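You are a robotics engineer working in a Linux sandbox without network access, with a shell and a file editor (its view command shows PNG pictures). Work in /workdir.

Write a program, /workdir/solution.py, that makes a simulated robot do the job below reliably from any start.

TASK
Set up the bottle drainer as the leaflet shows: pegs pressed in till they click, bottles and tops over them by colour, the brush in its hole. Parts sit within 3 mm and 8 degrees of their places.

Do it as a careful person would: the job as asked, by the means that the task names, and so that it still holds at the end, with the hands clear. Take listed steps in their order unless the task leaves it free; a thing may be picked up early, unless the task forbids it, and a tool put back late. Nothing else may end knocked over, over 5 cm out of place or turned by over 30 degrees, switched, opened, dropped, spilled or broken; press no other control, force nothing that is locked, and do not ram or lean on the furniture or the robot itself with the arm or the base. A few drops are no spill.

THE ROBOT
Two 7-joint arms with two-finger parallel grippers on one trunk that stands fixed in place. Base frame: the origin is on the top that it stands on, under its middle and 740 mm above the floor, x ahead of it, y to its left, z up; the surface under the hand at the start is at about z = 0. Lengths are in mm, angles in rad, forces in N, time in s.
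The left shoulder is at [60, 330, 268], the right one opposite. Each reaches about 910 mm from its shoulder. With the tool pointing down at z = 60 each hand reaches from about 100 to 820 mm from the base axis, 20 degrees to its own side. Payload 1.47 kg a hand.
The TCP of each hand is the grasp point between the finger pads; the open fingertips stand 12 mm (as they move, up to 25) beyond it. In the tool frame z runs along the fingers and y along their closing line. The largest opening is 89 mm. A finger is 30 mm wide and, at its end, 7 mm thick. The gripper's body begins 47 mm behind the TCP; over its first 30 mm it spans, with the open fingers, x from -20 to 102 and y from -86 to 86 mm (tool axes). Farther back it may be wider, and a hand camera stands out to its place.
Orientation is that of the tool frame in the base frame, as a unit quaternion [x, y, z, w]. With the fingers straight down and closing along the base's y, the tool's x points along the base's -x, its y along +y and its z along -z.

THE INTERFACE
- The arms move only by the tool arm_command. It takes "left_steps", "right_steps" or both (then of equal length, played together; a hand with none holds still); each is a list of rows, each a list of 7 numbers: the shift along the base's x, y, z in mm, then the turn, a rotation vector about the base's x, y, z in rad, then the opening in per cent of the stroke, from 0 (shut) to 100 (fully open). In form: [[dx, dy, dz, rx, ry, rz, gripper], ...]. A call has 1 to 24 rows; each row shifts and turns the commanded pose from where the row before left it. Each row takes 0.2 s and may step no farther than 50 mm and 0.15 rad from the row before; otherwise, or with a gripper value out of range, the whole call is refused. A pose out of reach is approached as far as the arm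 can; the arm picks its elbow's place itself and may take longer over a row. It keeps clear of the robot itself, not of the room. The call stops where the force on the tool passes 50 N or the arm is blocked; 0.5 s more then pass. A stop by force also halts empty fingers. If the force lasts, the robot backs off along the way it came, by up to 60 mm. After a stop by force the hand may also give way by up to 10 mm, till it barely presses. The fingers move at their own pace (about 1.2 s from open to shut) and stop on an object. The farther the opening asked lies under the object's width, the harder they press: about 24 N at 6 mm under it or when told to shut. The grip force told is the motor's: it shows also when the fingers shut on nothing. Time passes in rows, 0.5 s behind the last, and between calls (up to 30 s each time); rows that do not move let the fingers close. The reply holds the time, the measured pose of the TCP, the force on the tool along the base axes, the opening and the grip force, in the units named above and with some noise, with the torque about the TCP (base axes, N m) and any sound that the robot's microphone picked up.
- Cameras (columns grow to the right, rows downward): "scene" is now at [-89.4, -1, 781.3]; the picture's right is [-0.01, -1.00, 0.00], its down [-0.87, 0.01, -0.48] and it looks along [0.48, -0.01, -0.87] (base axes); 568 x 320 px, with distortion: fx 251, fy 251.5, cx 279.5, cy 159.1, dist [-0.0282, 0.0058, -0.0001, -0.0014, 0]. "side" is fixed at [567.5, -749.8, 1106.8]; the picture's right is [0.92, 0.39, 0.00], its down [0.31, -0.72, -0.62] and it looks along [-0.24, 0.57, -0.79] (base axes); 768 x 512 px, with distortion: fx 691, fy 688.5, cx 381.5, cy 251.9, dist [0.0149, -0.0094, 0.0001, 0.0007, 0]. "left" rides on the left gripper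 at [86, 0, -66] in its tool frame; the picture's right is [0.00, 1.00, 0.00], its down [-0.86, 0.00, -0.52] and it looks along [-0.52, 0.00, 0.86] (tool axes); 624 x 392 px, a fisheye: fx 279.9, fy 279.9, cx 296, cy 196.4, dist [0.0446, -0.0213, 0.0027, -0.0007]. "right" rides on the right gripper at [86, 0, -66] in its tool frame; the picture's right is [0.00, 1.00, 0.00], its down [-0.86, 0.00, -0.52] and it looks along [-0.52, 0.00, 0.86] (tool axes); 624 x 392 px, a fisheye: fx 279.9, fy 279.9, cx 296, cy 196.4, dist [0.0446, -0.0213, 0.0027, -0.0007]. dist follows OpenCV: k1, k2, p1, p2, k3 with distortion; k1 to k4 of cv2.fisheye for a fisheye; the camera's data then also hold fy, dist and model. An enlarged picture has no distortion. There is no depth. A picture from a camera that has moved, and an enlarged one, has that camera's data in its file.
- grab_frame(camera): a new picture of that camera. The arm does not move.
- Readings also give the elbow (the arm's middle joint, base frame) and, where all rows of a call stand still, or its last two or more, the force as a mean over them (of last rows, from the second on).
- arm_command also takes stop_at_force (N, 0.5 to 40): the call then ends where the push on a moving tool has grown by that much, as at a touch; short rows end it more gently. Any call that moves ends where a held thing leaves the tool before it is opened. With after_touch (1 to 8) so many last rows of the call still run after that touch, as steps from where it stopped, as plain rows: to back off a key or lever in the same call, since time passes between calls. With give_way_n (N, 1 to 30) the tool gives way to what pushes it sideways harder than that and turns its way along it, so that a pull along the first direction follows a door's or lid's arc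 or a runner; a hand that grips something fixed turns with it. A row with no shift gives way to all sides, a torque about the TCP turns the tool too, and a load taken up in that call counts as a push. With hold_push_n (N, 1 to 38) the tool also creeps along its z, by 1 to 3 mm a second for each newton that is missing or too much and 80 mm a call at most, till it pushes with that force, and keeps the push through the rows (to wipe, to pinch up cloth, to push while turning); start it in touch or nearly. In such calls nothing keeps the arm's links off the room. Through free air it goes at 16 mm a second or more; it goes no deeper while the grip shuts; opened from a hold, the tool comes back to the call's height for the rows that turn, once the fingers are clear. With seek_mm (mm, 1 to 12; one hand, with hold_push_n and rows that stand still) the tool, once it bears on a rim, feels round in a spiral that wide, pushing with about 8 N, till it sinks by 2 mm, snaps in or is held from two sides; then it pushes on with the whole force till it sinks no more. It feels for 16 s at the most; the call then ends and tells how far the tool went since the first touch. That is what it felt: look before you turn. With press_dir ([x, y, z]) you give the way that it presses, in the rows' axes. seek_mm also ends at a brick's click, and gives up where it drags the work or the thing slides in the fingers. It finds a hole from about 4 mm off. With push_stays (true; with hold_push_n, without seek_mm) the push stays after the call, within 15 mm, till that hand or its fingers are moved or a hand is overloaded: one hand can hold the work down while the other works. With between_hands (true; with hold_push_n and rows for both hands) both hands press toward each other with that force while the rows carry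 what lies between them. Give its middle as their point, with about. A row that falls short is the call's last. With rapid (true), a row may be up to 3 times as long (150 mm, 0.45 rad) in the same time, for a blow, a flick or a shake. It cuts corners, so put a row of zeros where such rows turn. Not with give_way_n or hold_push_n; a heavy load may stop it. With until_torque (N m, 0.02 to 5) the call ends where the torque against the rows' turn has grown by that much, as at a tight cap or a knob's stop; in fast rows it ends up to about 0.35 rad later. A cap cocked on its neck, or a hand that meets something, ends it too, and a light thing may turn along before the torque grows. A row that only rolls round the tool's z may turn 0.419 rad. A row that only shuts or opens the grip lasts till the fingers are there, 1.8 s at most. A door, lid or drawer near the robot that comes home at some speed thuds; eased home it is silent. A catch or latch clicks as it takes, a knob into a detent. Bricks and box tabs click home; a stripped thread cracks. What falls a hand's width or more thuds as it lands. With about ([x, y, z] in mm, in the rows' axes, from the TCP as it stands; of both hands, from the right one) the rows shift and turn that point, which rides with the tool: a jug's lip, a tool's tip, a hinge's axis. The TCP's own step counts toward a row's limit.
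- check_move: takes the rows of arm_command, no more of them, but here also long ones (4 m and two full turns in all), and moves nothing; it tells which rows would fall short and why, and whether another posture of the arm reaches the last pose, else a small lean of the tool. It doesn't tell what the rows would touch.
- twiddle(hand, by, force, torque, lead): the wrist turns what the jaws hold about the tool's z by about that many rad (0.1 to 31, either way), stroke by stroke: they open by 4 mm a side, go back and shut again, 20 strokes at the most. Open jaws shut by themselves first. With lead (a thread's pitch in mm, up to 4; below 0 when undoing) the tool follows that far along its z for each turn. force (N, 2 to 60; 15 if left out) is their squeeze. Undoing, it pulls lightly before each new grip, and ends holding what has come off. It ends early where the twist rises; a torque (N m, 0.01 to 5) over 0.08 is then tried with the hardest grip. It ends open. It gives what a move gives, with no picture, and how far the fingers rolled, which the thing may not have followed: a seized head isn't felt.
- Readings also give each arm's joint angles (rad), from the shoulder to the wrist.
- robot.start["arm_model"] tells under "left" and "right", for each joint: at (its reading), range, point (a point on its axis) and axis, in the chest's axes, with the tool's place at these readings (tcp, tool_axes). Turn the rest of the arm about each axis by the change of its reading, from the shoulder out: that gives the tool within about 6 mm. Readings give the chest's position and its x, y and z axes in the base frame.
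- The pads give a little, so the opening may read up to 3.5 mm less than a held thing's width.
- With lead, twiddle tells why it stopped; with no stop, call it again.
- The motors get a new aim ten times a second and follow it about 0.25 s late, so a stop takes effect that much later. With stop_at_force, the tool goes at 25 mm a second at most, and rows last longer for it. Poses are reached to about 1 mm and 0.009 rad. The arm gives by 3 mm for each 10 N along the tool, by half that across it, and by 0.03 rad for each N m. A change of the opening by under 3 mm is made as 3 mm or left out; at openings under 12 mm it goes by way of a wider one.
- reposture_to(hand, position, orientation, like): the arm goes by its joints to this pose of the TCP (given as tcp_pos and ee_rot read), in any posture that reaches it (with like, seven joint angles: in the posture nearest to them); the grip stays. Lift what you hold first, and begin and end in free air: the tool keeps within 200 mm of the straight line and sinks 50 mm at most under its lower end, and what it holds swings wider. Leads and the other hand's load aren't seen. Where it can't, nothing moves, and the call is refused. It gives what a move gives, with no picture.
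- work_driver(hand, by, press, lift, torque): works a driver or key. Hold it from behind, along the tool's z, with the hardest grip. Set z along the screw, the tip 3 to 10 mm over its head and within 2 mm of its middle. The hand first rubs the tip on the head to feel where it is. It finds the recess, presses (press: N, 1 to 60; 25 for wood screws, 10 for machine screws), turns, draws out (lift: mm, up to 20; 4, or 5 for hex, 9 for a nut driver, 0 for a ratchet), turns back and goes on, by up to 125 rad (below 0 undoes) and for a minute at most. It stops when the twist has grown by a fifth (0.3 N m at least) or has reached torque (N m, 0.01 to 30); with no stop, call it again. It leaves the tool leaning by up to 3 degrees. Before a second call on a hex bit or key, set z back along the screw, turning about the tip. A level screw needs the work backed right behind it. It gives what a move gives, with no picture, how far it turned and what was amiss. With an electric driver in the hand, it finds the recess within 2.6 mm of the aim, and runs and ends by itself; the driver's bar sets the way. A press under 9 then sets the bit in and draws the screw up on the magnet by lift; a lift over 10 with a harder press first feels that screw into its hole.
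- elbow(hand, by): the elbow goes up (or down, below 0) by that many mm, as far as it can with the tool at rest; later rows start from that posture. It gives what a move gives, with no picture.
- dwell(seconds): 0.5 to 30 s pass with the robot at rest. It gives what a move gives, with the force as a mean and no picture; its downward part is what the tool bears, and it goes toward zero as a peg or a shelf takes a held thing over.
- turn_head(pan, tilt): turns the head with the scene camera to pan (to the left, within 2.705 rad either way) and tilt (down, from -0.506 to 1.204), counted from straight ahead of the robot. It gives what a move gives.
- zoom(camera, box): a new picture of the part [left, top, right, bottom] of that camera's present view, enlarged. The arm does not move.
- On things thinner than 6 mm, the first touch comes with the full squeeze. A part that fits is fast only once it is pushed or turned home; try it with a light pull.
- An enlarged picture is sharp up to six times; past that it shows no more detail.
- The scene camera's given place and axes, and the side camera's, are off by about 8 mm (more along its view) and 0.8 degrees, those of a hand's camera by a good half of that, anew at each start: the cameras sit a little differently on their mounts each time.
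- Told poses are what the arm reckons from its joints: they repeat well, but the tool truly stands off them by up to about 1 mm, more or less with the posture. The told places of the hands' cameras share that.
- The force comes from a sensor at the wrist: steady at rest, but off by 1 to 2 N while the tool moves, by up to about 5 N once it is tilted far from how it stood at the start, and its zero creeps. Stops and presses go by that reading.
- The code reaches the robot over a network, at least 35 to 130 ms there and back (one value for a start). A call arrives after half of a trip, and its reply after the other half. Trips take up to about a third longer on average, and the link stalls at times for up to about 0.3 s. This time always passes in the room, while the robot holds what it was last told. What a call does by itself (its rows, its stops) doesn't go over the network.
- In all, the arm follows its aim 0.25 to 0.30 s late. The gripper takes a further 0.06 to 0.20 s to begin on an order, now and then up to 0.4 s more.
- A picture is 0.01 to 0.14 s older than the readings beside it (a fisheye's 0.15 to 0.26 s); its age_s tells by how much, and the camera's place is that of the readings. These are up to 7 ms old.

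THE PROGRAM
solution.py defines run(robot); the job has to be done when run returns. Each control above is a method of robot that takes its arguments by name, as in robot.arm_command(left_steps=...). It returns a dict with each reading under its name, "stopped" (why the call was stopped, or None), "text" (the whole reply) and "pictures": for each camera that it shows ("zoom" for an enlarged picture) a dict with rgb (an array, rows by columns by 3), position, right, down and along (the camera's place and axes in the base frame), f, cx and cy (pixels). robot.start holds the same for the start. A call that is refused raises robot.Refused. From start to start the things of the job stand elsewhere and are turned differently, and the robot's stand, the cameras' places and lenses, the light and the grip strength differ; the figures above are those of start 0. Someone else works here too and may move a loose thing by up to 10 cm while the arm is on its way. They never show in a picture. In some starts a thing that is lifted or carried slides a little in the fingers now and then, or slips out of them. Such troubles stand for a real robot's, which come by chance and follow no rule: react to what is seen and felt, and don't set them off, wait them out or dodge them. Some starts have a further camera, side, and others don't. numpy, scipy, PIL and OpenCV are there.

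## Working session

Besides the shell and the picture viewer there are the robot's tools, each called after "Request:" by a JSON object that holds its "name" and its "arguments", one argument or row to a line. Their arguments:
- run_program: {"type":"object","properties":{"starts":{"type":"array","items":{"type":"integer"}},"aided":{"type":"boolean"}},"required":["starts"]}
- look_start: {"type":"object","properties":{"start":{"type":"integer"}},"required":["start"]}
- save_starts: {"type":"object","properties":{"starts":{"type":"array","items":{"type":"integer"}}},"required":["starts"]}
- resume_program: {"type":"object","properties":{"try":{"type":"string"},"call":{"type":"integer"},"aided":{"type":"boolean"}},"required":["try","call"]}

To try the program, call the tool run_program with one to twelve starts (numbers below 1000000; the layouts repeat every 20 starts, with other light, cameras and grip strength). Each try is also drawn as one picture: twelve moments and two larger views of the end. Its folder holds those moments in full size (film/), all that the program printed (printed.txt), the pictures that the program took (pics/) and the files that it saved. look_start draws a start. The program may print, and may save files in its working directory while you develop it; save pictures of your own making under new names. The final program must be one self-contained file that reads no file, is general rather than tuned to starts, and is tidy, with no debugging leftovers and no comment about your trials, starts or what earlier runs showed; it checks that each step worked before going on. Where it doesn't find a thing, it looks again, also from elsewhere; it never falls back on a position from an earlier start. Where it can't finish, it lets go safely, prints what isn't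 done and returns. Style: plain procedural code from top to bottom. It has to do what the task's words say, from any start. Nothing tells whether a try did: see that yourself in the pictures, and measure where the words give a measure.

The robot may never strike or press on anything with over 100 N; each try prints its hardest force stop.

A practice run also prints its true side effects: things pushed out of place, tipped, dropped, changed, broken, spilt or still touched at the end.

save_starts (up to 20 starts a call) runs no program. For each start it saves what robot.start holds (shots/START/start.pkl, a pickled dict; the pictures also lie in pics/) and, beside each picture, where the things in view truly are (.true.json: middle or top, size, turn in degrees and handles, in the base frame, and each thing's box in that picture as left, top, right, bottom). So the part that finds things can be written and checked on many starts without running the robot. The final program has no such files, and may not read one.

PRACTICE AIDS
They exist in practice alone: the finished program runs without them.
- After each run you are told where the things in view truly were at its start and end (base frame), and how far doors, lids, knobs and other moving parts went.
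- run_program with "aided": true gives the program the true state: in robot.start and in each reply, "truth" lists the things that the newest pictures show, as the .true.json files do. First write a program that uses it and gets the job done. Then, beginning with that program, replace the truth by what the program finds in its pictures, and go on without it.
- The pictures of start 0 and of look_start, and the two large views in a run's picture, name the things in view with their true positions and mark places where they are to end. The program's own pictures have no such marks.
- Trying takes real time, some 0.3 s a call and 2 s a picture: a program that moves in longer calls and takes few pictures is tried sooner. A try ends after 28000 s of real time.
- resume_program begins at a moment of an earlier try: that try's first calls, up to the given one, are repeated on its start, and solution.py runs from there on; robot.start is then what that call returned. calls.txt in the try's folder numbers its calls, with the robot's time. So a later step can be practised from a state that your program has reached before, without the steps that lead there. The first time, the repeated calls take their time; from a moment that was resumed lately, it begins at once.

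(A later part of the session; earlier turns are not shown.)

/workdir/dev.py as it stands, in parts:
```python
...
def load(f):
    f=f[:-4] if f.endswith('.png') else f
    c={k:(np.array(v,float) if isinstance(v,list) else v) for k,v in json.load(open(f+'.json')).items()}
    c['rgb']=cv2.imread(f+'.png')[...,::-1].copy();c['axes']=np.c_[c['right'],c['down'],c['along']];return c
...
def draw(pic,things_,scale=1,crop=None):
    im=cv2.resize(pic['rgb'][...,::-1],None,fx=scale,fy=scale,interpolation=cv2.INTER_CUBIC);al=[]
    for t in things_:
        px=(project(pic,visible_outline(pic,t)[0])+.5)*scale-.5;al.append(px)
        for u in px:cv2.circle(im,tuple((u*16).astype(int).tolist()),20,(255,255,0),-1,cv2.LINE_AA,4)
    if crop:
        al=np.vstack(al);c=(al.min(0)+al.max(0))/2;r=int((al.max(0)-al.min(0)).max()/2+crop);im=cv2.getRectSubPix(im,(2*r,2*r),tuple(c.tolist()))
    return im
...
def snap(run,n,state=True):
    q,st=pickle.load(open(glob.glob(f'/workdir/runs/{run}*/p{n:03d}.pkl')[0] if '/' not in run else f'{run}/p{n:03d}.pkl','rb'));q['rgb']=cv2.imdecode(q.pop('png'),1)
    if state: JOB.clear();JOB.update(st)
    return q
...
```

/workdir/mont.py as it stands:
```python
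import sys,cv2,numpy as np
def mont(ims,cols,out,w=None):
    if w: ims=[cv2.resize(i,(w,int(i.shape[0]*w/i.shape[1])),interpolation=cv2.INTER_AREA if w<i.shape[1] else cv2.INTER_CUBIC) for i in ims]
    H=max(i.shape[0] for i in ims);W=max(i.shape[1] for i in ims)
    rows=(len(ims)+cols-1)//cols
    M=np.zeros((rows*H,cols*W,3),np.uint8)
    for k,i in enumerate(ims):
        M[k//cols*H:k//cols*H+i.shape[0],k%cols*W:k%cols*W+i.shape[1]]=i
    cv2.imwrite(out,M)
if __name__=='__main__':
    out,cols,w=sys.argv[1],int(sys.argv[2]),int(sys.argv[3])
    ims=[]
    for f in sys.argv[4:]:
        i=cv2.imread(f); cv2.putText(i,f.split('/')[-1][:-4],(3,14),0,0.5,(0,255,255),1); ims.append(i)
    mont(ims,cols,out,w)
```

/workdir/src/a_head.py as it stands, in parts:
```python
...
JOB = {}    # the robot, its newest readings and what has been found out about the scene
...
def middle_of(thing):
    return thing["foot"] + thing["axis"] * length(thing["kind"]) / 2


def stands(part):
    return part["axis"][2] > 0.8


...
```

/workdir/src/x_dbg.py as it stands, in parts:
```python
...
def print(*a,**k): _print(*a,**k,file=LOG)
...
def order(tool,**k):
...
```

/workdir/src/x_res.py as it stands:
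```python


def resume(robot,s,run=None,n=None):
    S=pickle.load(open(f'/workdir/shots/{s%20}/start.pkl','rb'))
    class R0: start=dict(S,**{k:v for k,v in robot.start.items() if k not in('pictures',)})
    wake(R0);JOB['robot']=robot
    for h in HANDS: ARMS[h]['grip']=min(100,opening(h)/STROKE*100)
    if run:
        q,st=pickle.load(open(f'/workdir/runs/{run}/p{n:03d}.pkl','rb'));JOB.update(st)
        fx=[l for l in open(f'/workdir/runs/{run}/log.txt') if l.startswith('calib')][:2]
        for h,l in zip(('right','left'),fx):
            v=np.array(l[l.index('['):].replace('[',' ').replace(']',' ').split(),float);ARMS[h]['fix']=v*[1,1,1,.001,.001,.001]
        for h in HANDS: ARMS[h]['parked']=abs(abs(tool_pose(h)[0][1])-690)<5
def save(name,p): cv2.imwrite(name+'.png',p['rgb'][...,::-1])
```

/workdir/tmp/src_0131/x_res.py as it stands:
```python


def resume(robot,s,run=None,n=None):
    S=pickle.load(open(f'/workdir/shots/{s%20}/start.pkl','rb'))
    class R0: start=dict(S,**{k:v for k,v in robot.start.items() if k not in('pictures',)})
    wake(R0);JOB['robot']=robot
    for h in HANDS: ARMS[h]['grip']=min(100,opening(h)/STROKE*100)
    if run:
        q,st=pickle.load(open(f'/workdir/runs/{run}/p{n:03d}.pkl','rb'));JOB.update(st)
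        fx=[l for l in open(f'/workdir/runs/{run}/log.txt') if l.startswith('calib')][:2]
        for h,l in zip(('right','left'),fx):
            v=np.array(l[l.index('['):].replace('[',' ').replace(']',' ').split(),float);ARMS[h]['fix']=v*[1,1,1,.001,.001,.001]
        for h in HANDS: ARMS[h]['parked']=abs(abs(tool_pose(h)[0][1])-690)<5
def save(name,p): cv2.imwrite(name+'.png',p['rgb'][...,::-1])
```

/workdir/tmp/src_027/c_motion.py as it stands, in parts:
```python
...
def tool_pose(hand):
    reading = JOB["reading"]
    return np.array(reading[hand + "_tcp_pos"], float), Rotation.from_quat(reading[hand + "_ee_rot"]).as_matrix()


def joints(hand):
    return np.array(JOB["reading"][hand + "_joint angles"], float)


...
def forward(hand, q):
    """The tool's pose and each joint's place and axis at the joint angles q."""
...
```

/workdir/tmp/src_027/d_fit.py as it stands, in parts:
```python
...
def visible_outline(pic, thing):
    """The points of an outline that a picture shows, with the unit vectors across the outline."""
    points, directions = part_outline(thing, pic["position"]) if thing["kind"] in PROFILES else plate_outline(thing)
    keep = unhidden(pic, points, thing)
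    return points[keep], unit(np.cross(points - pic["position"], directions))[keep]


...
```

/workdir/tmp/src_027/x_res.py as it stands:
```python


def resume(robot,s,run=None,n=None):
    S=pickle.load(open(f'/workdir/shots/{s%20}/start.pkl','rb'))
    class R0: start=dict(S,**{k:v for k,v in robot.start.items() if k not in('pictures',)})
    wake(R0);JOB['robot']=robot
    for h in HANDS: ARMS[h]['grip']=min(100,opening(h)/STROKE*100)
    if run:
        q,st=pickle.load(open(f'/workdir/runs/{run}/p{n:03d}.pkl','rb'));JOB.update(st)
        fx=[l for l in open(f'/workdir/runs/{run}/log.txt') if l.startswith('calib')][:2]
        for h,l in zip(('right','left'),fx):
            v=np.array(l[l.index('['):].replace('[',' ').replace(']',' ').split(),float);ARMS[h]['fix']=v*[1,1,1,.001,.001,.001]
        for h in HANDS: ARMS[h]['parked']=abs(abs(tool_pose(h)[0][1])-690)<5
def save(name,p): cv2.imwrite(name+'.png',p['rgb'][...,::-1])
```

```bash
cd /workdir && for s in 76 77 68 71; do echo == $s; grep -E "look_at|photo" runs/029_start$s/log.txt | awk '/look_at/{print last, $0} /photo/{last=$4}' | cut -c1-200 | head -9; done; grep -vE "base m" runs/029_start68/log.txt | sed -n '/thud/,+14p' | cut -c1-200 | head -24
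```

```text
== 76
11    73 #42 look_at ([310. 320.   0.],0) missing [('brush', 'yellow'), ('bottle', 'pink'), ('bottle', 'green'), ('bottle', 'blue'), ('top', 'pink'), ('top', 'green'), ('top', 'blue')]
13    95 #50 look_at ([ 310. -280.    0.],0) missing [('brush', 'yellow')]
15   129 #57 look_at ([ 140. -200.    0.],0) missing [('brush', 'yellow')]
17   145 #65 look_at ([140. 200.   0.],0) missing [('brush', 'yellow')]
19   161 #74 look_at ([ 140. -480.    0.],0) missing [('brush', 'yellow')]
21   184 #83 look_at ([140. 480.   0.],0) missing [('brush', 'yellow')]
23   197 #90 look_at ([330.   0.   0.],0) missing [('brush', 'yellow')]
25   209 #97 look_at ([500. 400.   0.],0) missing [('long peg', 'peg')]
27   230 #106 look_at ([ 500. -400.    0.],0) missing [('long peg', 'peg')]
== 77
11    73 #43 look_at ([310. 320.   0.],0) missing [('brush', 'yellow'), ('bottle', 'pink'), ('bottle', 'green'), ('bottle', 'blue'), ('top', 'pink'), ('top', 'green'), ('top', 'blue')]
13    96 #51 look_at ([ 310. -280.    0.],0) missing [('brush', 'yellow')]
15   128 #58 look_at ([ 140. -200.    0.],0) missing [('brush', 'yellow')]
17   143 #66 look_at ([140. 200.   0.],0) missing [('brush', 'yellow')]
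19   158 #75 look_at ([ 140. -480.    0.],0) missing [('brush', 'yellow')]
21   181 #84 look_at ([140. 480.   0.],0) missing [('brush', 'yellow')]
23   195 #91 look_at ([330.   0.   0.],0) missing [('brush', 'yellow')]
25   207 #98 look_at ([500. 400.   0.],0) missing [('long peg', 'peg')]
27   227 #107 look_at ([ 500. -400.    0.],0) missing []
== 68
11    67 #40 look_at ([310. 320.   0.],0) missing [('brush', 'yellow'), ('bottle', 'pink'), ('bottle', 'green'), ('bottle', 'blue'), ('top', 'pink'), ('top', 'green'), ('top', 'blue')]
13    89 #48 look_at ([ 310. -280.    0.],0) missing []
17   154 #72 look_at ([278.  -23.1   0. ],0) missing [('long peg', 'peg')]
19   169 #79 look_at ([310. 320.   0.],0) missing [('long peg', 'peg')]
21   186 #87 look_at ([ 310. -280.    0.],0) missing []
34   377 #235 look_at ([247.3 -85.7   0. ],0) missing [('long peg', 'peg')]
36   396 #244 look_at ([310. 320.   0.],0) missing [('long peg', 'peg')]
38   411 #252 look_at ([ 310. -280.    0.],0) missing []
42   438 #266 look_at ([247.1 -85.9   0. ],0) missing [('long peg', 'peg')]
== 71
11    76 #43 look_at ([310. 320.   0.],0) missing [('brush', 'yellow'), ('bottle', 'pink'), ('bottle', 'green'), ('bottle', 'blue'), ('top', 'pink'), ('top', 'green'), ('top', 'blue')]
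13   100 #51 look_at ([ 310. -280.    0.],0) missing [('brush', 'yellow')]
15   135 #58 look_at ([ 140. -200.    0.],0) missing [('brush', 'yellow')]
17   152 #66 look_at ([140. 200.   0.],0) missing [('brush', 'yellow')]
19   167 #75 look_at ([ 140. -480.    0.],0) missing [('brush', 'yellow')]
21   190 #84 look_at ([140. 480.   0.],0) missing [('brush', 'yellow')]
23   202 #91 look_at ([330.   0.   0.],0) missing [('brush', 'yellow')]
25   214 #98 look_at ([500. 400.   0.],0) missing [('long peg', 'peg')]
27   233 #107 look_at ([ 500. -400.    0.],0) missing []
  138 #65   ! thud stopped in row 24 (left hand): the held thing left the tool; the commanded pose is now the [278.  -23.1 199.1] [0.4 0.5 0. ]
  144 #65 install (left,0) RAISED the long peg slipped out of the fingers
long peg in hole 1: the long peg slipped out of the fingers
  149 #69 photo 16 left
  154 #72 photo 17 left
  154 #72 look_at ([278.  -23.1   0. ],0) missing [('long peg', 'peg')]
  165 #76 photo 18 left
  169 #79 photo 19 left
        tray m[340.2 377.9   0. ] a[   7. -100.    0.] s0.94
  169 #79 look_at ([310. 320.   0.],0) missing [('long peg', 'peg')]
  177 #81 reposture (left,[150. 540. 380.],yaw-109/t0,[-0.1 -1.  -0.5  2.2 -0.4  1.9 -2.4]) -> None
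  181 #84 photo 20 right
  186 #87 photo 21 right
  186 #87 look_at ([ 310. -280.    0.],0) missing []
  186 #87 PLAN pe long peg m[346.7 433.5  53.6] a[  0.   0. 100.] s0.96 left cost 0.6 w24 pick ([346.7 433.5  74.2],yaw60/t-0) place ([278.1 -22.6  83.2],yaw-105/t0) 
```

```bash
cd /workdir && cat > tmp/v.py <<'E'
from dev import *
ims=[]
for run,ns in (('029_start76',(10,11,24,25)),('029_start77',(10,11,24,25))):
    snap('runs/'+run,ns[1]+1);L1=JOB['loose'];print(run,[(p['kind'],middle_of(p).round(),round(p['score'],2)) for p in L1 if p['colour'] in('peg','yellow')])
    snap('runs/'+run,ns[3]+1);L2=JOB['loose'];print('  then',[(p['kind'],middle_of(p).round(),round(p['score'],2)) for p in L2 if p['kind'] in('long peg','brush')])
    for n in ns:
        p=snap('runs/'+run,n,False);ims.append(draw(p,[q for q in (L1 if n<20 else L2) if len(visible_outline(p,q)[0])]))
mont(ims,4,'tmp/m.png',480)
E
./py tmp/v.py
```

```text
029_start76 [('long peg', array([359., 383.,  54.]), np.float64(1.0)), ('long peg', array([361., 328.,  54.]), np.float64(0.93)), ('long peg', array([357., 438.,  54.]), np.float64(0.92)), ('short peg', array([271., 325.,  24.]), np.float64(1.0)), ('short peg', array([316., 455.,  11.]), np.float64(0.84)), ('short peg', array([321., 344.,  11.]), np.float64(0.73))]
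  then [('long peg', array([359., 383.,  54.]), np.float64(0.94)), ('long peg', array([357., 438.,  54.]), np.float64(0.92)), ('brush', array([444., 386.,  79.]), np.float64(0.99))]
029_start77 [('long peg', array([352., 330.,  54.]), np.float64(1.0)), ('long peg', array([348., 385.,  54.]), np.float64(1.0)), ('long peg', array([345., 440.,  54.]), np.float64(0.97)), ('short peg', array([262., 325.,  24.]), np.float64(1.0)), ('short peg', array([222., 430.,  11.]), np.float64(0.94)), ('short peg', array([278., 383.,  11.]), np.float64(0.79))]
  then [('long peg', array([349., 383.,  54.]), np.float64(0.94)), ('long peg', array([346., 438.,  54.]), np.float64(0.73)), ('brush', array([434., 389.,  79.]), np.float64(0.99))]
```

View /workdir/tmp/m.png

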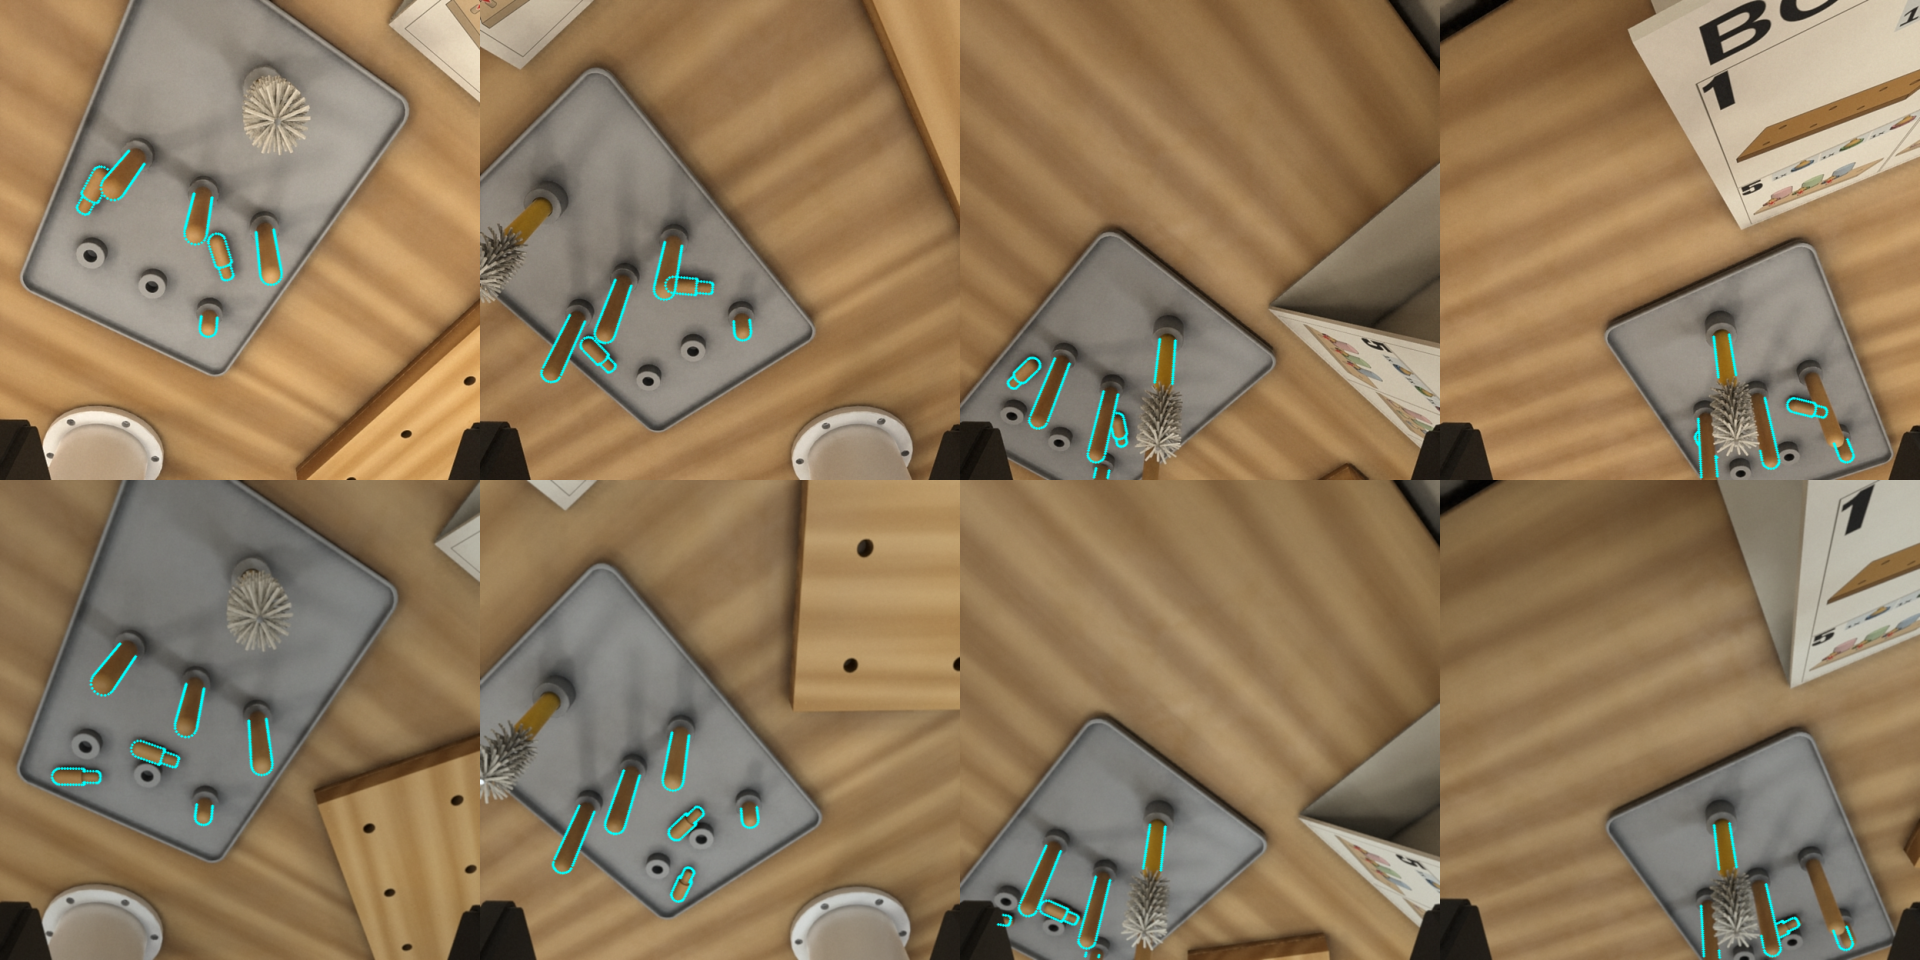

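```bash
cd /workdir && grep -E "photo|PLAN pe long|close_look \(pe long" runs/029_start68/log.txt | sed -n '30,44p' | cut -c1-150; cat > tmp/v.py <<'E'
from dev import *
ims=[]
run='runs/029_start68'
snap(run,22);P=[p for p in JOB['loose'] if p['kind']=='long peg' and not stands(p)]
for n in (16,17,20,21,31,32,33,34):
    p=snap(run,n);ims.append(draw(p,P if n in(20,) else []))
mont(ims,4,'tmp/m.png',480)
E
./py tmp/v.py
```

```text
  259 #138 PLAN pe long peg m[350.4 378.7  53.5] a[  0.   0. 100.] s1.00 left cost 0.1 w24 pick ([350.4 378.7  74.2],yaw-60/t0) place ([288.9  56.6  8
  264 #141 photo 26 left
  268 #144 photo 27 left
  268 #144 close_look (pe long peg m[350.4 378.7  53.5] a[  0.   0. 100.] s1.00,left,[350.4 378.7  74.2],yaw-60/t0,[350.4 378.7 156.7],[-0.2 -0.5  0. 
  285 #154 photo 28 left
  285 #155 photo 29 left
  326 #194 photo 30 left
  348 #218 PLAN pe long peg m[247.3 -85.7  11. ] a[   3. -100.    1.] s0.68 left cost 1.4 w23 pick ([247.4 -90.   33.9],yaw-88/t-22) place ([305.1 159
  355 #222 photo 31 left
  359 #225 photo 32 left
  359 #225 close_look (pe long peg m[247.3 -85.7  11. ] a[   3. -100.    1.] s0.68,left,[247.4 -90.   33.9],yaw-88/t-22,[247.4 -90.  154. ],[ 1.2  0.3
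  372 #232 photo 33 right
  377 #235 photo 34 right
  392 #241 photo 35 left
  396 #244 photo 36 left
```

View /workdir/tmp/m.png

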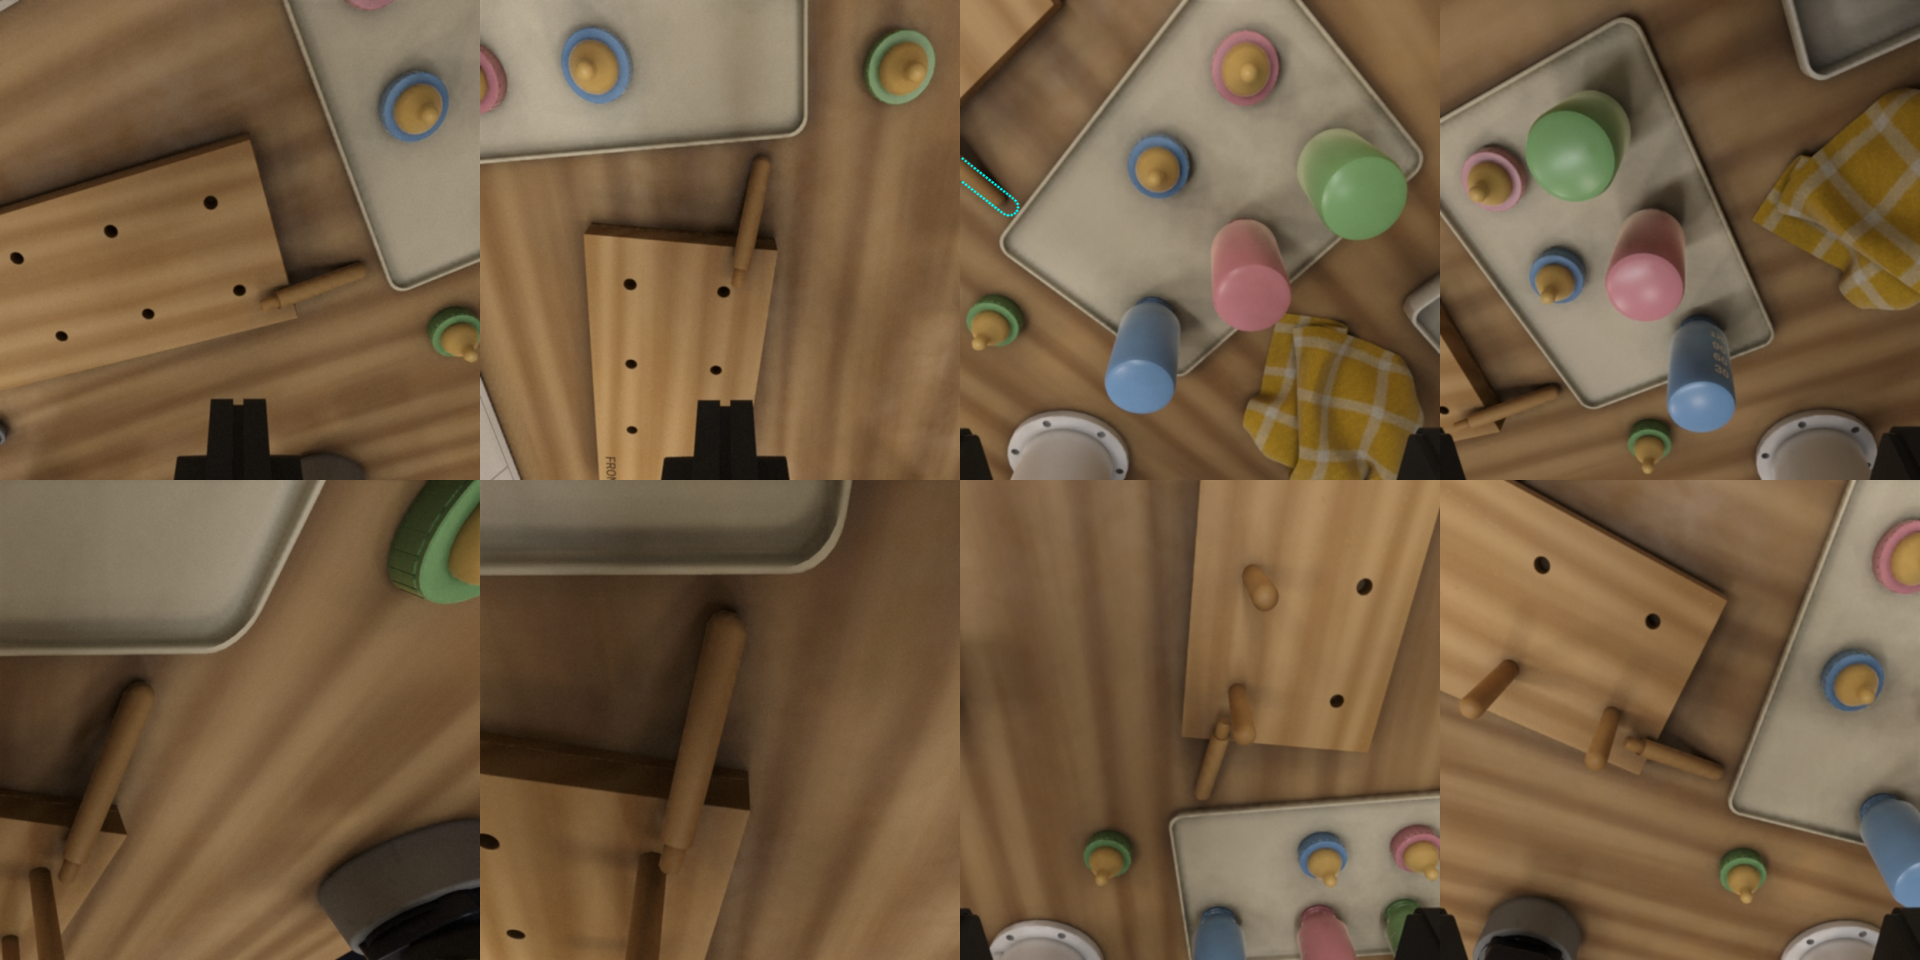

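```bash
cd /workdir && grep -E "PLAN| ! |RAISED|push_out|push_plan|tray m|lower|fill|verdict" runs/029_start68/log.txt | grep -vE "take \(|not where" | awk '$1>800 || $1=="tray"' | cut -c1-250 | sed -n '10,62p'
```

```text
  858 #474 PLAN pe long peg m[246.8 -78.4  10.9] a[   4. -100.   -0.] s0.74 right cost 3.5 w23 pick ([247.3 -90.5  33.9],yaw-88/t-38) place ([321.4 131.2  74.6],yaw165/t52) 
  884 #488 PLAN pe long peg m[255.1 -87.8   6.9] a[31. 95. -0.] s0.61 left cost 2.1 w23 pick ([253.5 -92.6  26. ],yaw-108/t0) place ([303.2 333.4  30. ],yaw-107/t0) station pe long peg m[304.7 338.2  10.9] a[29. 96.  0.] s0.61
  940 #518   ! None stopped in row 8 (left hand): the force on the tool changed by as much as was asked; the c [303.2 333.   29.6] [ 0.7  0.2 -0.1]
  943 #520   ! None stopped in row 2 (left hand): the force on the tool changed by as much as was asked; the c [303.2 333.   29.6] [0.2 0.1 0.3]
  945 #521 lower (left,pe long peg m[304.7 338.2  10.9] a[29. 96.  0.] s0.61) -> 5.3
  951 #525 PLAN pe long peg m[304.5 338.2  16.2] a[29. 96. -0.] s1.00 left cost 0.6 w23 pick ([310.3 357.4  39.1],yaw73/t-38) place ([305.2 159.4  82.6],yaw-105/t52) 
        tray m[340.1 377.6   0. ] a[   7. -100.    0.] s0.96
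  973 #539 PLAN pe long peg m[307.9 349.8  11. ] a[-30. -95.   0.] s0.93 left cost 1.1 w23 pick ([308.  349.9  34.2],yaw-107/t-30) place ([305.2 159.6  62.5],yaw-105/t60) 
 1029 #584   ! snap None [306.  159.5  55. ] [ 0.  -0.1 12.5]
 1034 #589 lower (left,pe long peg m[299.7 137.8  62.5] a[  0.   0. 100.] s0.00,True) -> -6.5
 1039 #593 fill (2) -> True
 1039 #593 PLAN pe short peg m[263.9 317.3  24. ] a[ -0.   0. 100.] s1.00 left cost 0.7 w24 pick ([263.9 317.3  46.7],yaw-0/t0) place ([352.2 -31.5  55.7],yaw-45/t0) 
 1091 #631   ! snap None [352.1 -31.6  55.6] [0.3 0.4 9.2]
 1096 #636 lower (left,pe short peg m[352.4 -31.8  33. ] a[  0.   0. 100.] s0.00,True) -> 1.4
 1101 #640 fill (3) -> True
 1101 #640 PLAN pe short peg m[219. 355.  11.] a[27. 96.  1.] s0.86 left cost 4.4 w19 pick ([224.  373.2  34.1],yaw75/t-37) place ([375.1  67.4  54.9],yaw-120/t52) 
 1137 #662   ! None stopped in row 5 (left hand): the arm was blocked (forearm on something outside); the comm [378.5  68.6  97. ] [ 0.   1.1 -0.3]
 1142 #663 lower (left,pe short peg m[363.2  49.4  33. ] a[  0.   0. 100.] s0.00,True) -> 44.8
 1156 #673   ! None stopped in row 5 (left hand): the held thing left the tool; the commanded pose is now the  [362.2  23.9 100.9] [ 0.1  0.1 -0.4]
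 1159 #673 descend (left,[362.3  23.7  71.8],yaw90/t53,[-18.    0.4  44. ]) RAISED the short peg slipped out of the fingers
 1159 #673 lower (left,pe short peg m[362.7  48.1  33. ] a[  0.   0. 100.] s0.00,True) RAISED the short peg slipped out of the fingers
 1159 #673 install (left,4) RAISED the short peg slipped out of the fingers
 1173 #682 PLAN pe short peg m[324.4  91.7  33.9] a[-31.  95.   2.] s0.66 left cost 2.6 w23 pick ([318.5 109.4  53.3],yaw108/t1) place ([420.  327.4  30. ],yaw0/t0) station pe short peg m[401.  327.4  10.9] a[100.   0.   0.] s0.66
 1206 #699   ! None stopped in row 5 (left hand): the force on the tool changed by as much as was asked; the c [319.2 109.5  63.5] [ 0.3 -0.3  0. ]
 1209 #700 grip (left,pe short peg m[324.9  91.7  34. ] a[-30.  95.   1.] s0.72,[319.2 109.5  53.4],yaw108/t1, short peg m[-19.    0.   19.1] a[100.   0.   0.] s0.00) RAISED the fingers met something on their way to the short peg
 1224 #709 PLAN pe short peg m[324.1  91.6  34. ] a[-30.  95.   1.] s0.71 left cost 2.6 w23 pick ([319.6 105.8  53.1],yaw107/t0) place ([416.  327.4  30. ],yaw0/t0) station pe short peg m[401.  327.4  10.9] a[100.   0.   0.] s0.71
 1286 #748   ! None stopped in row 6 (left hand): the force on the tool changed by as much as was asked; the c [416.4 327.5  30.8] [ 0.1 -0.2 -0.3]
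 1289 #749 lower (left,pe short peg m[401.  327.4  10.9] a[100.   0.   0.] s0.71) -> 0.5
 1295 #753 PLAN pe short peg m[401.3 327.2  11.3] a[100.  -1.   1.] s1.00 left cost 2.2 w23 pick ([412.7 327.2  34.3],yaw-0/t-23) place ([368.2  71.1  51.2],yaw-105/t67) 
 1307 #762   ! None stopped in row 3 (left hand): the force on the tool changed by as much as was asked; the c [413.4 329.1 119.3] [ 0.1  0.1 -0.7]
 1310 #763 grip (left,pe short peg m[402.5 329.   11.1] a[100.  -0.  -1.] s0.89,[413.8 329.   34. ],yaw-0/t-23, short peg m[-1.7  0.  25.6] a[ 92.  -0. -39.] s0.00) RAISED the fingers met something on their way to the short peg
        tray m[342.5 380.    0. ] a[   9. -100.    0.] s0.98
 1320 #770 PLAN pe short peg m[402.3 329.9  11. ] a[100.  -0.   0.] s0.89 left cost 1.5 w23 pick ([415.7 329.9  34.3],yaw-0/t-30) place ([368.3  71.3  53.1],yaw-105/t60) 
 1337 #780   ! None stopped in row 3 (left hand): the force on the tool changed by as much as was asked; the c [416.7 329.2 124.1] [0.2 0.3 0.5]
 1340 #781 grip (left,pe short peg m[403.1 329.2  11. ] a[100.  -1.   0.] s0.88,[416.4 329.1  34.2],yaw-0/t-30, short peg m[-0.2  0.  26.8] a[ 87.  -0. -50.] s0.00) RAISED the fingers met something on their way to the short peg
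        tray m[343.  380.2   0. ] a[   9. -100.    0.] s0.98
 1350 #788 push_plan (pe short peg m[257.6 449.3  11.2] a[100.  -5.   3.] s0.82) -> ([42. -0.  0.],left,[230.6 463.3  38.6],yaw90/t-0,[230.6 463.3 170.3],[-0.6 -0.7  0.   2.8 -0.1  1.3  1.1])
 1386 #804 push_out (pe short peg m[257.6 449.3  11.2] a[100.  -5.   3.] s0.82) -> True
        tray m[342.7 380.4   0. ] a[   9. -100.    0.] s0.97
 1396 #810 PLAN pe short peg m[293.8 447.8  11. ] a[100.  -4.   1.] s0.87 left cost 1.4 w23 pick ([308.6 447.2  34.3],yaw-2/t-29) place ([368.3  71.3  53.1],yaw-105/t60) 
 1460 #859 lower (left,pe short peg m[362.7  49.3  33. ] a[  0.   0. 100.] s0.00,True) -> 5.4
 1490 #886   ! snap None [363.1  48.   76.9] [ 0.4  0.  14.9]
 1494 #890 fill (4) -> True
 1494 #890 PLAN pe short peg m[402.7 329.7  10.9] a[100.   1.   1.] s0.80 left cost 1.2 w23 pick ([414.  329.8  33.9],yaw0/t-23) place ([374.6 151.   51.2],yaw-90/t67) 
 1508 #900   ! None stopped in row 3 (left hand): the force on the tool changed by as much as was asked; the c [414.9 329.2 117.5] [ 0.6  0.5 -0.4]
 1512 #901 grip (left,pe short peg m[403.2 330.   11. ] a[100.  -0.  -0.] s0.89,[414.6 329.9  34. ],yaw-0/t-23, short peg m[-1.7  0.  25.6] a[ 92.  -0. -39.] s0.00) RAISED the fingers met something on their way to the short peg
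        tray m[344.5 380.6   0. ] a[   9. -100.    0.] s0.98
 1523 #909 PLAN pe short peg m[404.4 330.5  11. ] a[100.  -0.   0.] s0.89 left cost 1.2 w23 pick ([417.9 330.5  34.2],yaw-0/t-30) place ([374.6 151.3  53.1],yaw-90/t60) 
 1539 #919   ! None stopped in row 3 (left hand): the force on the tool changed by as much as was asked; the c [418.2 329.6 125.1] [-0.1  0.2  0.3]
 1542 #920 grip (left,pe short peg m[405.  330.3  11.1] a[100.  -0.  -1.] s0.88,[418.4 330.2  34.3],yaw-0/t-30, short peg m[-0.2  0.  26.8] a[ 87.  -0. -50.] s0.00) RAISED the fingers met something on their way to the short peg
        tray m[345.2 380.5   0. ] a[   9. -100.    0.] s0.98
 1552 #927 push_plan (pe short peg m[404.9 330.3  11. ] a[100.  -0.   0.] s0.89) -> ([ -2.7 -10.1   0. ],left,[386.2 350.8  37.7],yaw-15/t-0,[386.2 350.8 169.4],[-0.1 -0.4  0.   2.6  0.   0.9 -0.3])
 1577 #940   ! None stopped in row 6 (left hand): the force on the tool changed by as much as was asked; the c [384.8 342.3  38.5] [-0.3  0.8  0.1]
```

View /workdir/runs/029_start68/film.png

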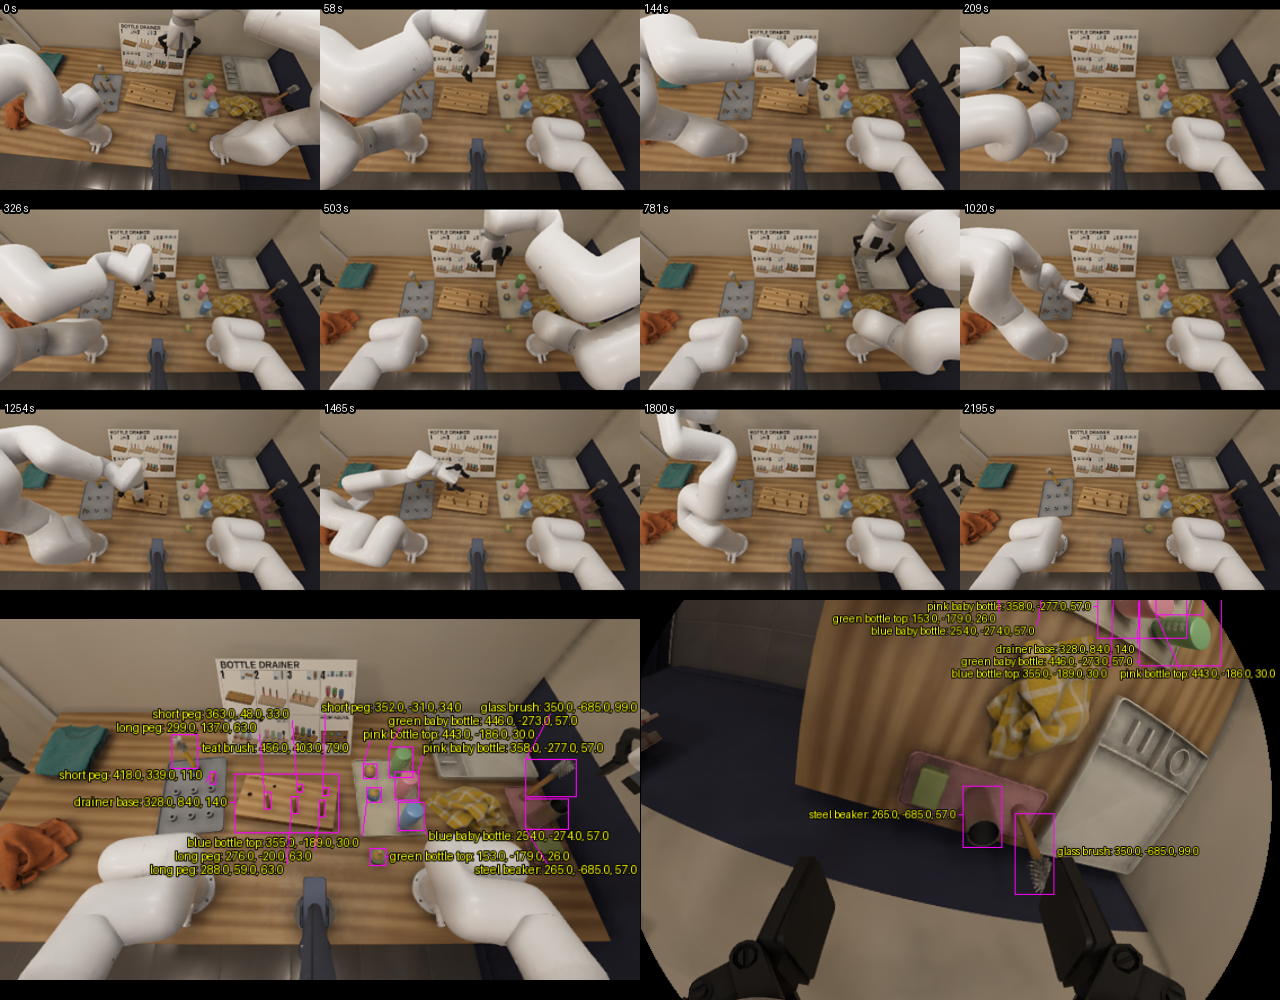

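```bash
cd /workdir && cat > tmp/v.py <<'E'
from dev import *
import os
for run in sorted(glob.glob('runs/029*')):
  last=None
  for n in range(12,len(glob.glob(run+'/p*.pkl'))+1):
    q,st=pickle.load(open(f'{run}/p{n:03d}.pkl','rb'))
    b=[(middle_of(p).round(),round(p['score'],2),stands(p)) for p in st['loose'] if p['kind']=='brush']
    key=tuple((b[0][0]//15).tolist()) if b else None
    if key!=last and run.endswith('68'): print(run,n,b)
    last=key
E
./py tmp/v.py; grep -n "look_at" runs/029_start68/log.txt | cut -c1-130 | sed -n '8,60p' | awk '{print $2,$5,$6,$9,$10,$11,$12,$13}' | tr '\n' ';'
```

```text
runs/029_start68 14 [(array([ 290., -434.,   75.]), np.float64(0.6), np.True_)]
411 ([ 310. missing []   ;438 ([247.1 -85.9 missing [('long peg', 'peg')] ;458 ([310. 320. [('long peg', 'peg')]  ;472 ([ 310. missing []   ;499 ([247.3 -85.6 missing [('long peg', 'peg')] ;518 ([310. 320. [('long peg', 'peg')]  ;533 ([ 310. missing []   ;560 ([247.2 -85.6 missing [('long peg', 'peg')] ;580 ([310. 320. [('long peg', 'peg')]  ;595 ([ 310. missing []   ;626 ([246.9 -78.3 missing [('long peg', 'peg')] ;642 ([310. 320. [('long peg', 'peg')]  ;658 ([ 310. missing []   ;684 ([247.3 -85.5 missing [('long peg', 'peg')] ;704 ([310. 320. [('long peg', 'peg')]  ;719 ([ 310. missing []   ;746 ([246.9 -78.1 missing [('long peg', 'peg')] ;766 ([310. 320. [('long peg', 'peg')]  ;781 ([ 310. missing []   ;824 ([247.3 -85.6 missing [('long peg', 'peg')] ;844 ([310. 320. [('long peg', 'peg')]  ;858 ([ 310. missing []   ;884 ([246.8 -78.4 missing []   ;973 ([304.5 338.2 missing []   ;1173 ([362.2 23.9 missing []   ;1224 ([324.9 91.7 missing []   ;1320 ([402.5 329. missing []   ;1350 ([403.1 329.2 missing []   ;1396 ([300.6 448. missing []   ;1523 ([403.2 330. missing []   ;1552 ([405.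 330.3 missing []   ;1593 ([402.6 319.6 missing []   ;1624 ([404.9 331.3 missing []   ;1654 ([405.8 332. missing []   ;1694 ([411.1 343.7 missing []   ;1725 ([407.8 338.7 missing []   ;1755 ([408. 338.7 missing []   ;1809 ([408.5 349.7 missing []   ;1840 ([408.5 344.2 missing []   ;1869 ([408.5 344.1 missing []   ;1912 ([406.1 335. missing []   ;1944 ([409.5 339.6 missing []   ;1973 ([411.9 340.7 missing []   ;2016 ([411.8 351.4 missing []   ;2045 ([412. 352.8 missing []   ;2074 ([413. 353. []    ;2115 ([410.8 343.9 missing []   ;
```

```bash
cd /workdir
cat > src/x2.py <<'E'
def run(robot):
    resume(robot,68)
    q=joints('left');print(q,tool_pose('left'));print(forward('left',q)[2]);print(robot.start['text'][:600])
    for t in robot.start.get('truth',[]): print(t['name'],t.get('centre'),t.get('size'))
    order('turn_head',pan=0.35,tilt=0.9);save('sc',order('grab_frame',camera='scene')['pictures']['scene'])
    try: save('side',order('grab_frame',camera='side')['pictures']['side'])
    except Exception as e: print(e)
E
./build.sh src/x_dbg.py src/x_res.py src/x2.py
```

```text
(no output)
```

Request:
{"name": "resume_program", "arguments": {
  "try": "029_start68",
  "call": 662,
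  "aided": true
}}

```text
start 68: the program ran to its end; ended at 1143 s after 3 calls; force stops 0; side effects: dryer brush is still touched; picture: runs/030_start68/film.png
truly, at the start (base frame, mm): drainer base middle [330.0, 81.0, 14.0], turned 82.0 degrees; pink baby bottle middle [358.0, -277.0, 57.0], turned -88.0 degrees; pink bottle top middle [443.0, -186.0, 30.0], turned -88.0 degrees; green baby bottle middle [446.0, -273.0, 57.0], turned -88.0 degrees; green bottle top middle [153.0, -179.0, 26.0], turned -134.0 degrees; blue baby bottle middle [254.0, -274.0, 57.0], turned 18.0 degrees; blue bottle top middle [355.0, -189.0, 30.0], turned -88.0 degrees; teat brush middle [436.0, 385.0, 79.0], turned -86.0 degrees; long peg middle [347.0, 434.0, 54.0], turned -86.0 degrees; long peg middle [351.0, 379.0, 54.0], turned -86.0 degrees; long peg middle [355.0, 324.0, 54.0], turned -86.0 degrees; short peg middle [257.0, 449.0, 11.0], turned 177.0 degrees; short peg middle [219.0, 356.0, 11.0], turned -103.0 degrees; short peg middle [265.0, 318.0, 24.0], turned -86.0 degrees; orange t-shirt middle [158.0, 814.0, 32.0], its own corners (two of the hem, then the upper outer ends) [[71.0, 806.0, 2.0], [144.0, 819.0, 1.0], [204.0, 716.0, 1.0], [100.0, 890.0, 1.0]], the middle of its top edge [246.0, 791.0, 2.0], 21% lying open; drainer leaflet middle [615.0, 85.0, 133.0], turned -90.0 degrees
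truly, at the end (base frame, mm): drainer base middle [328.0, 83.0, 14.0], turned 82.0 degrees; pink baby bottle middle [358.0, -277.0, 57.0], turned -88.0 degrees; pink bottle top middle [443.0, -186.0, 30.0], turned -88.0 degrees; green baby bottle middle [446.0, -273.0, 57.0], turned -88.0 degrees; green bottle top middle [153.0, -179.0, 26.0], turned -134.0 degrees; blue baby bottle middle [254.0, -274.0, 57.0], turned 18.0 degrees; blue bottle top middle [355.0, -189.0, 30.0], turned -88.0 degrees; teat brush middle [446.0, 384.0, 79.0], turned -86.0 degrees; long peg middle [276.0, -21.0, 63.0], turned 154.0 degrees; long peg middle [288.0, 58.0, 63.0], turned -84.0 degrees; long peg middle [291.0, -112.0, 7.0], turned -66.0 degrees; short peg middle [267.0, 445.0, 11.0], turned -93.0 degrees; short peg middle [227.0, 353.0, 11.0], turned 166.0 degrees; short peg middle [363.0, -33.0, 47.0], turned -75.0 degrees; drainer leaflet middle [615.0, 85.0, 133.0], turned -90.0 degrees; cream tray middle [357.0, -233.0, 6.0], turned -88.0 degrees
```

```bash
cd /workdir && head -24 runs/030_start68/log.txt | cut -c1-200; ls runs/030_start68; ./py mont.py tmp/m.png 2 760 runs/030_start68/s*.png
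```

```text
[ 2.  -1.6 -1.7  2.3 -0.9  1.  -1.1] (array([376.2,  69.4, 100.1]), array([[-0.3, -0.9, -0.4],
       [-0.5,  0.5, -0.7],
       [ 0.8, -0. , -0.6]]))
[[ 59.9 330.1 268. ]
 [ 59.9 330.1 268. ]
 [173.2 599.4 245.1]
 [221.1 578.8 240. ]
 [422.3 291.3 224.3]
 [422.3 291.3 224.3]
 [435.1 173.4 190.8]]
time: 1141.8
left_tcp_pos: [376.2, 69.4, 100.1]
left_ee_rot: [-0.447, 0.777, -0.225, -0.382]
left_force: [0.2, 0.7, 1.4]
left_moment: [0.0, -0.04, 0.09]
left_width: 0.0
left_grip_force: 23.3
left_joint angles: [1.969, -1.649, -1.672, 2.349, -0.89, 1.044, -1.15]
left_elbow: [221.1, 579.0, 240.1]
right_tcp_pos: [150.0, -539.8, 380.1]
right_ee_rot: [0.581, 0.814, -0.001, 0.0]
right_force: [0.7, -0.5, -0.3]
right_moment: [0.09, 0.12, -0.01]
right_width: 88.9
calls.txt
film
film.png
log.txt
pics
printed.txt
sc.png
side.png
solution.py
```

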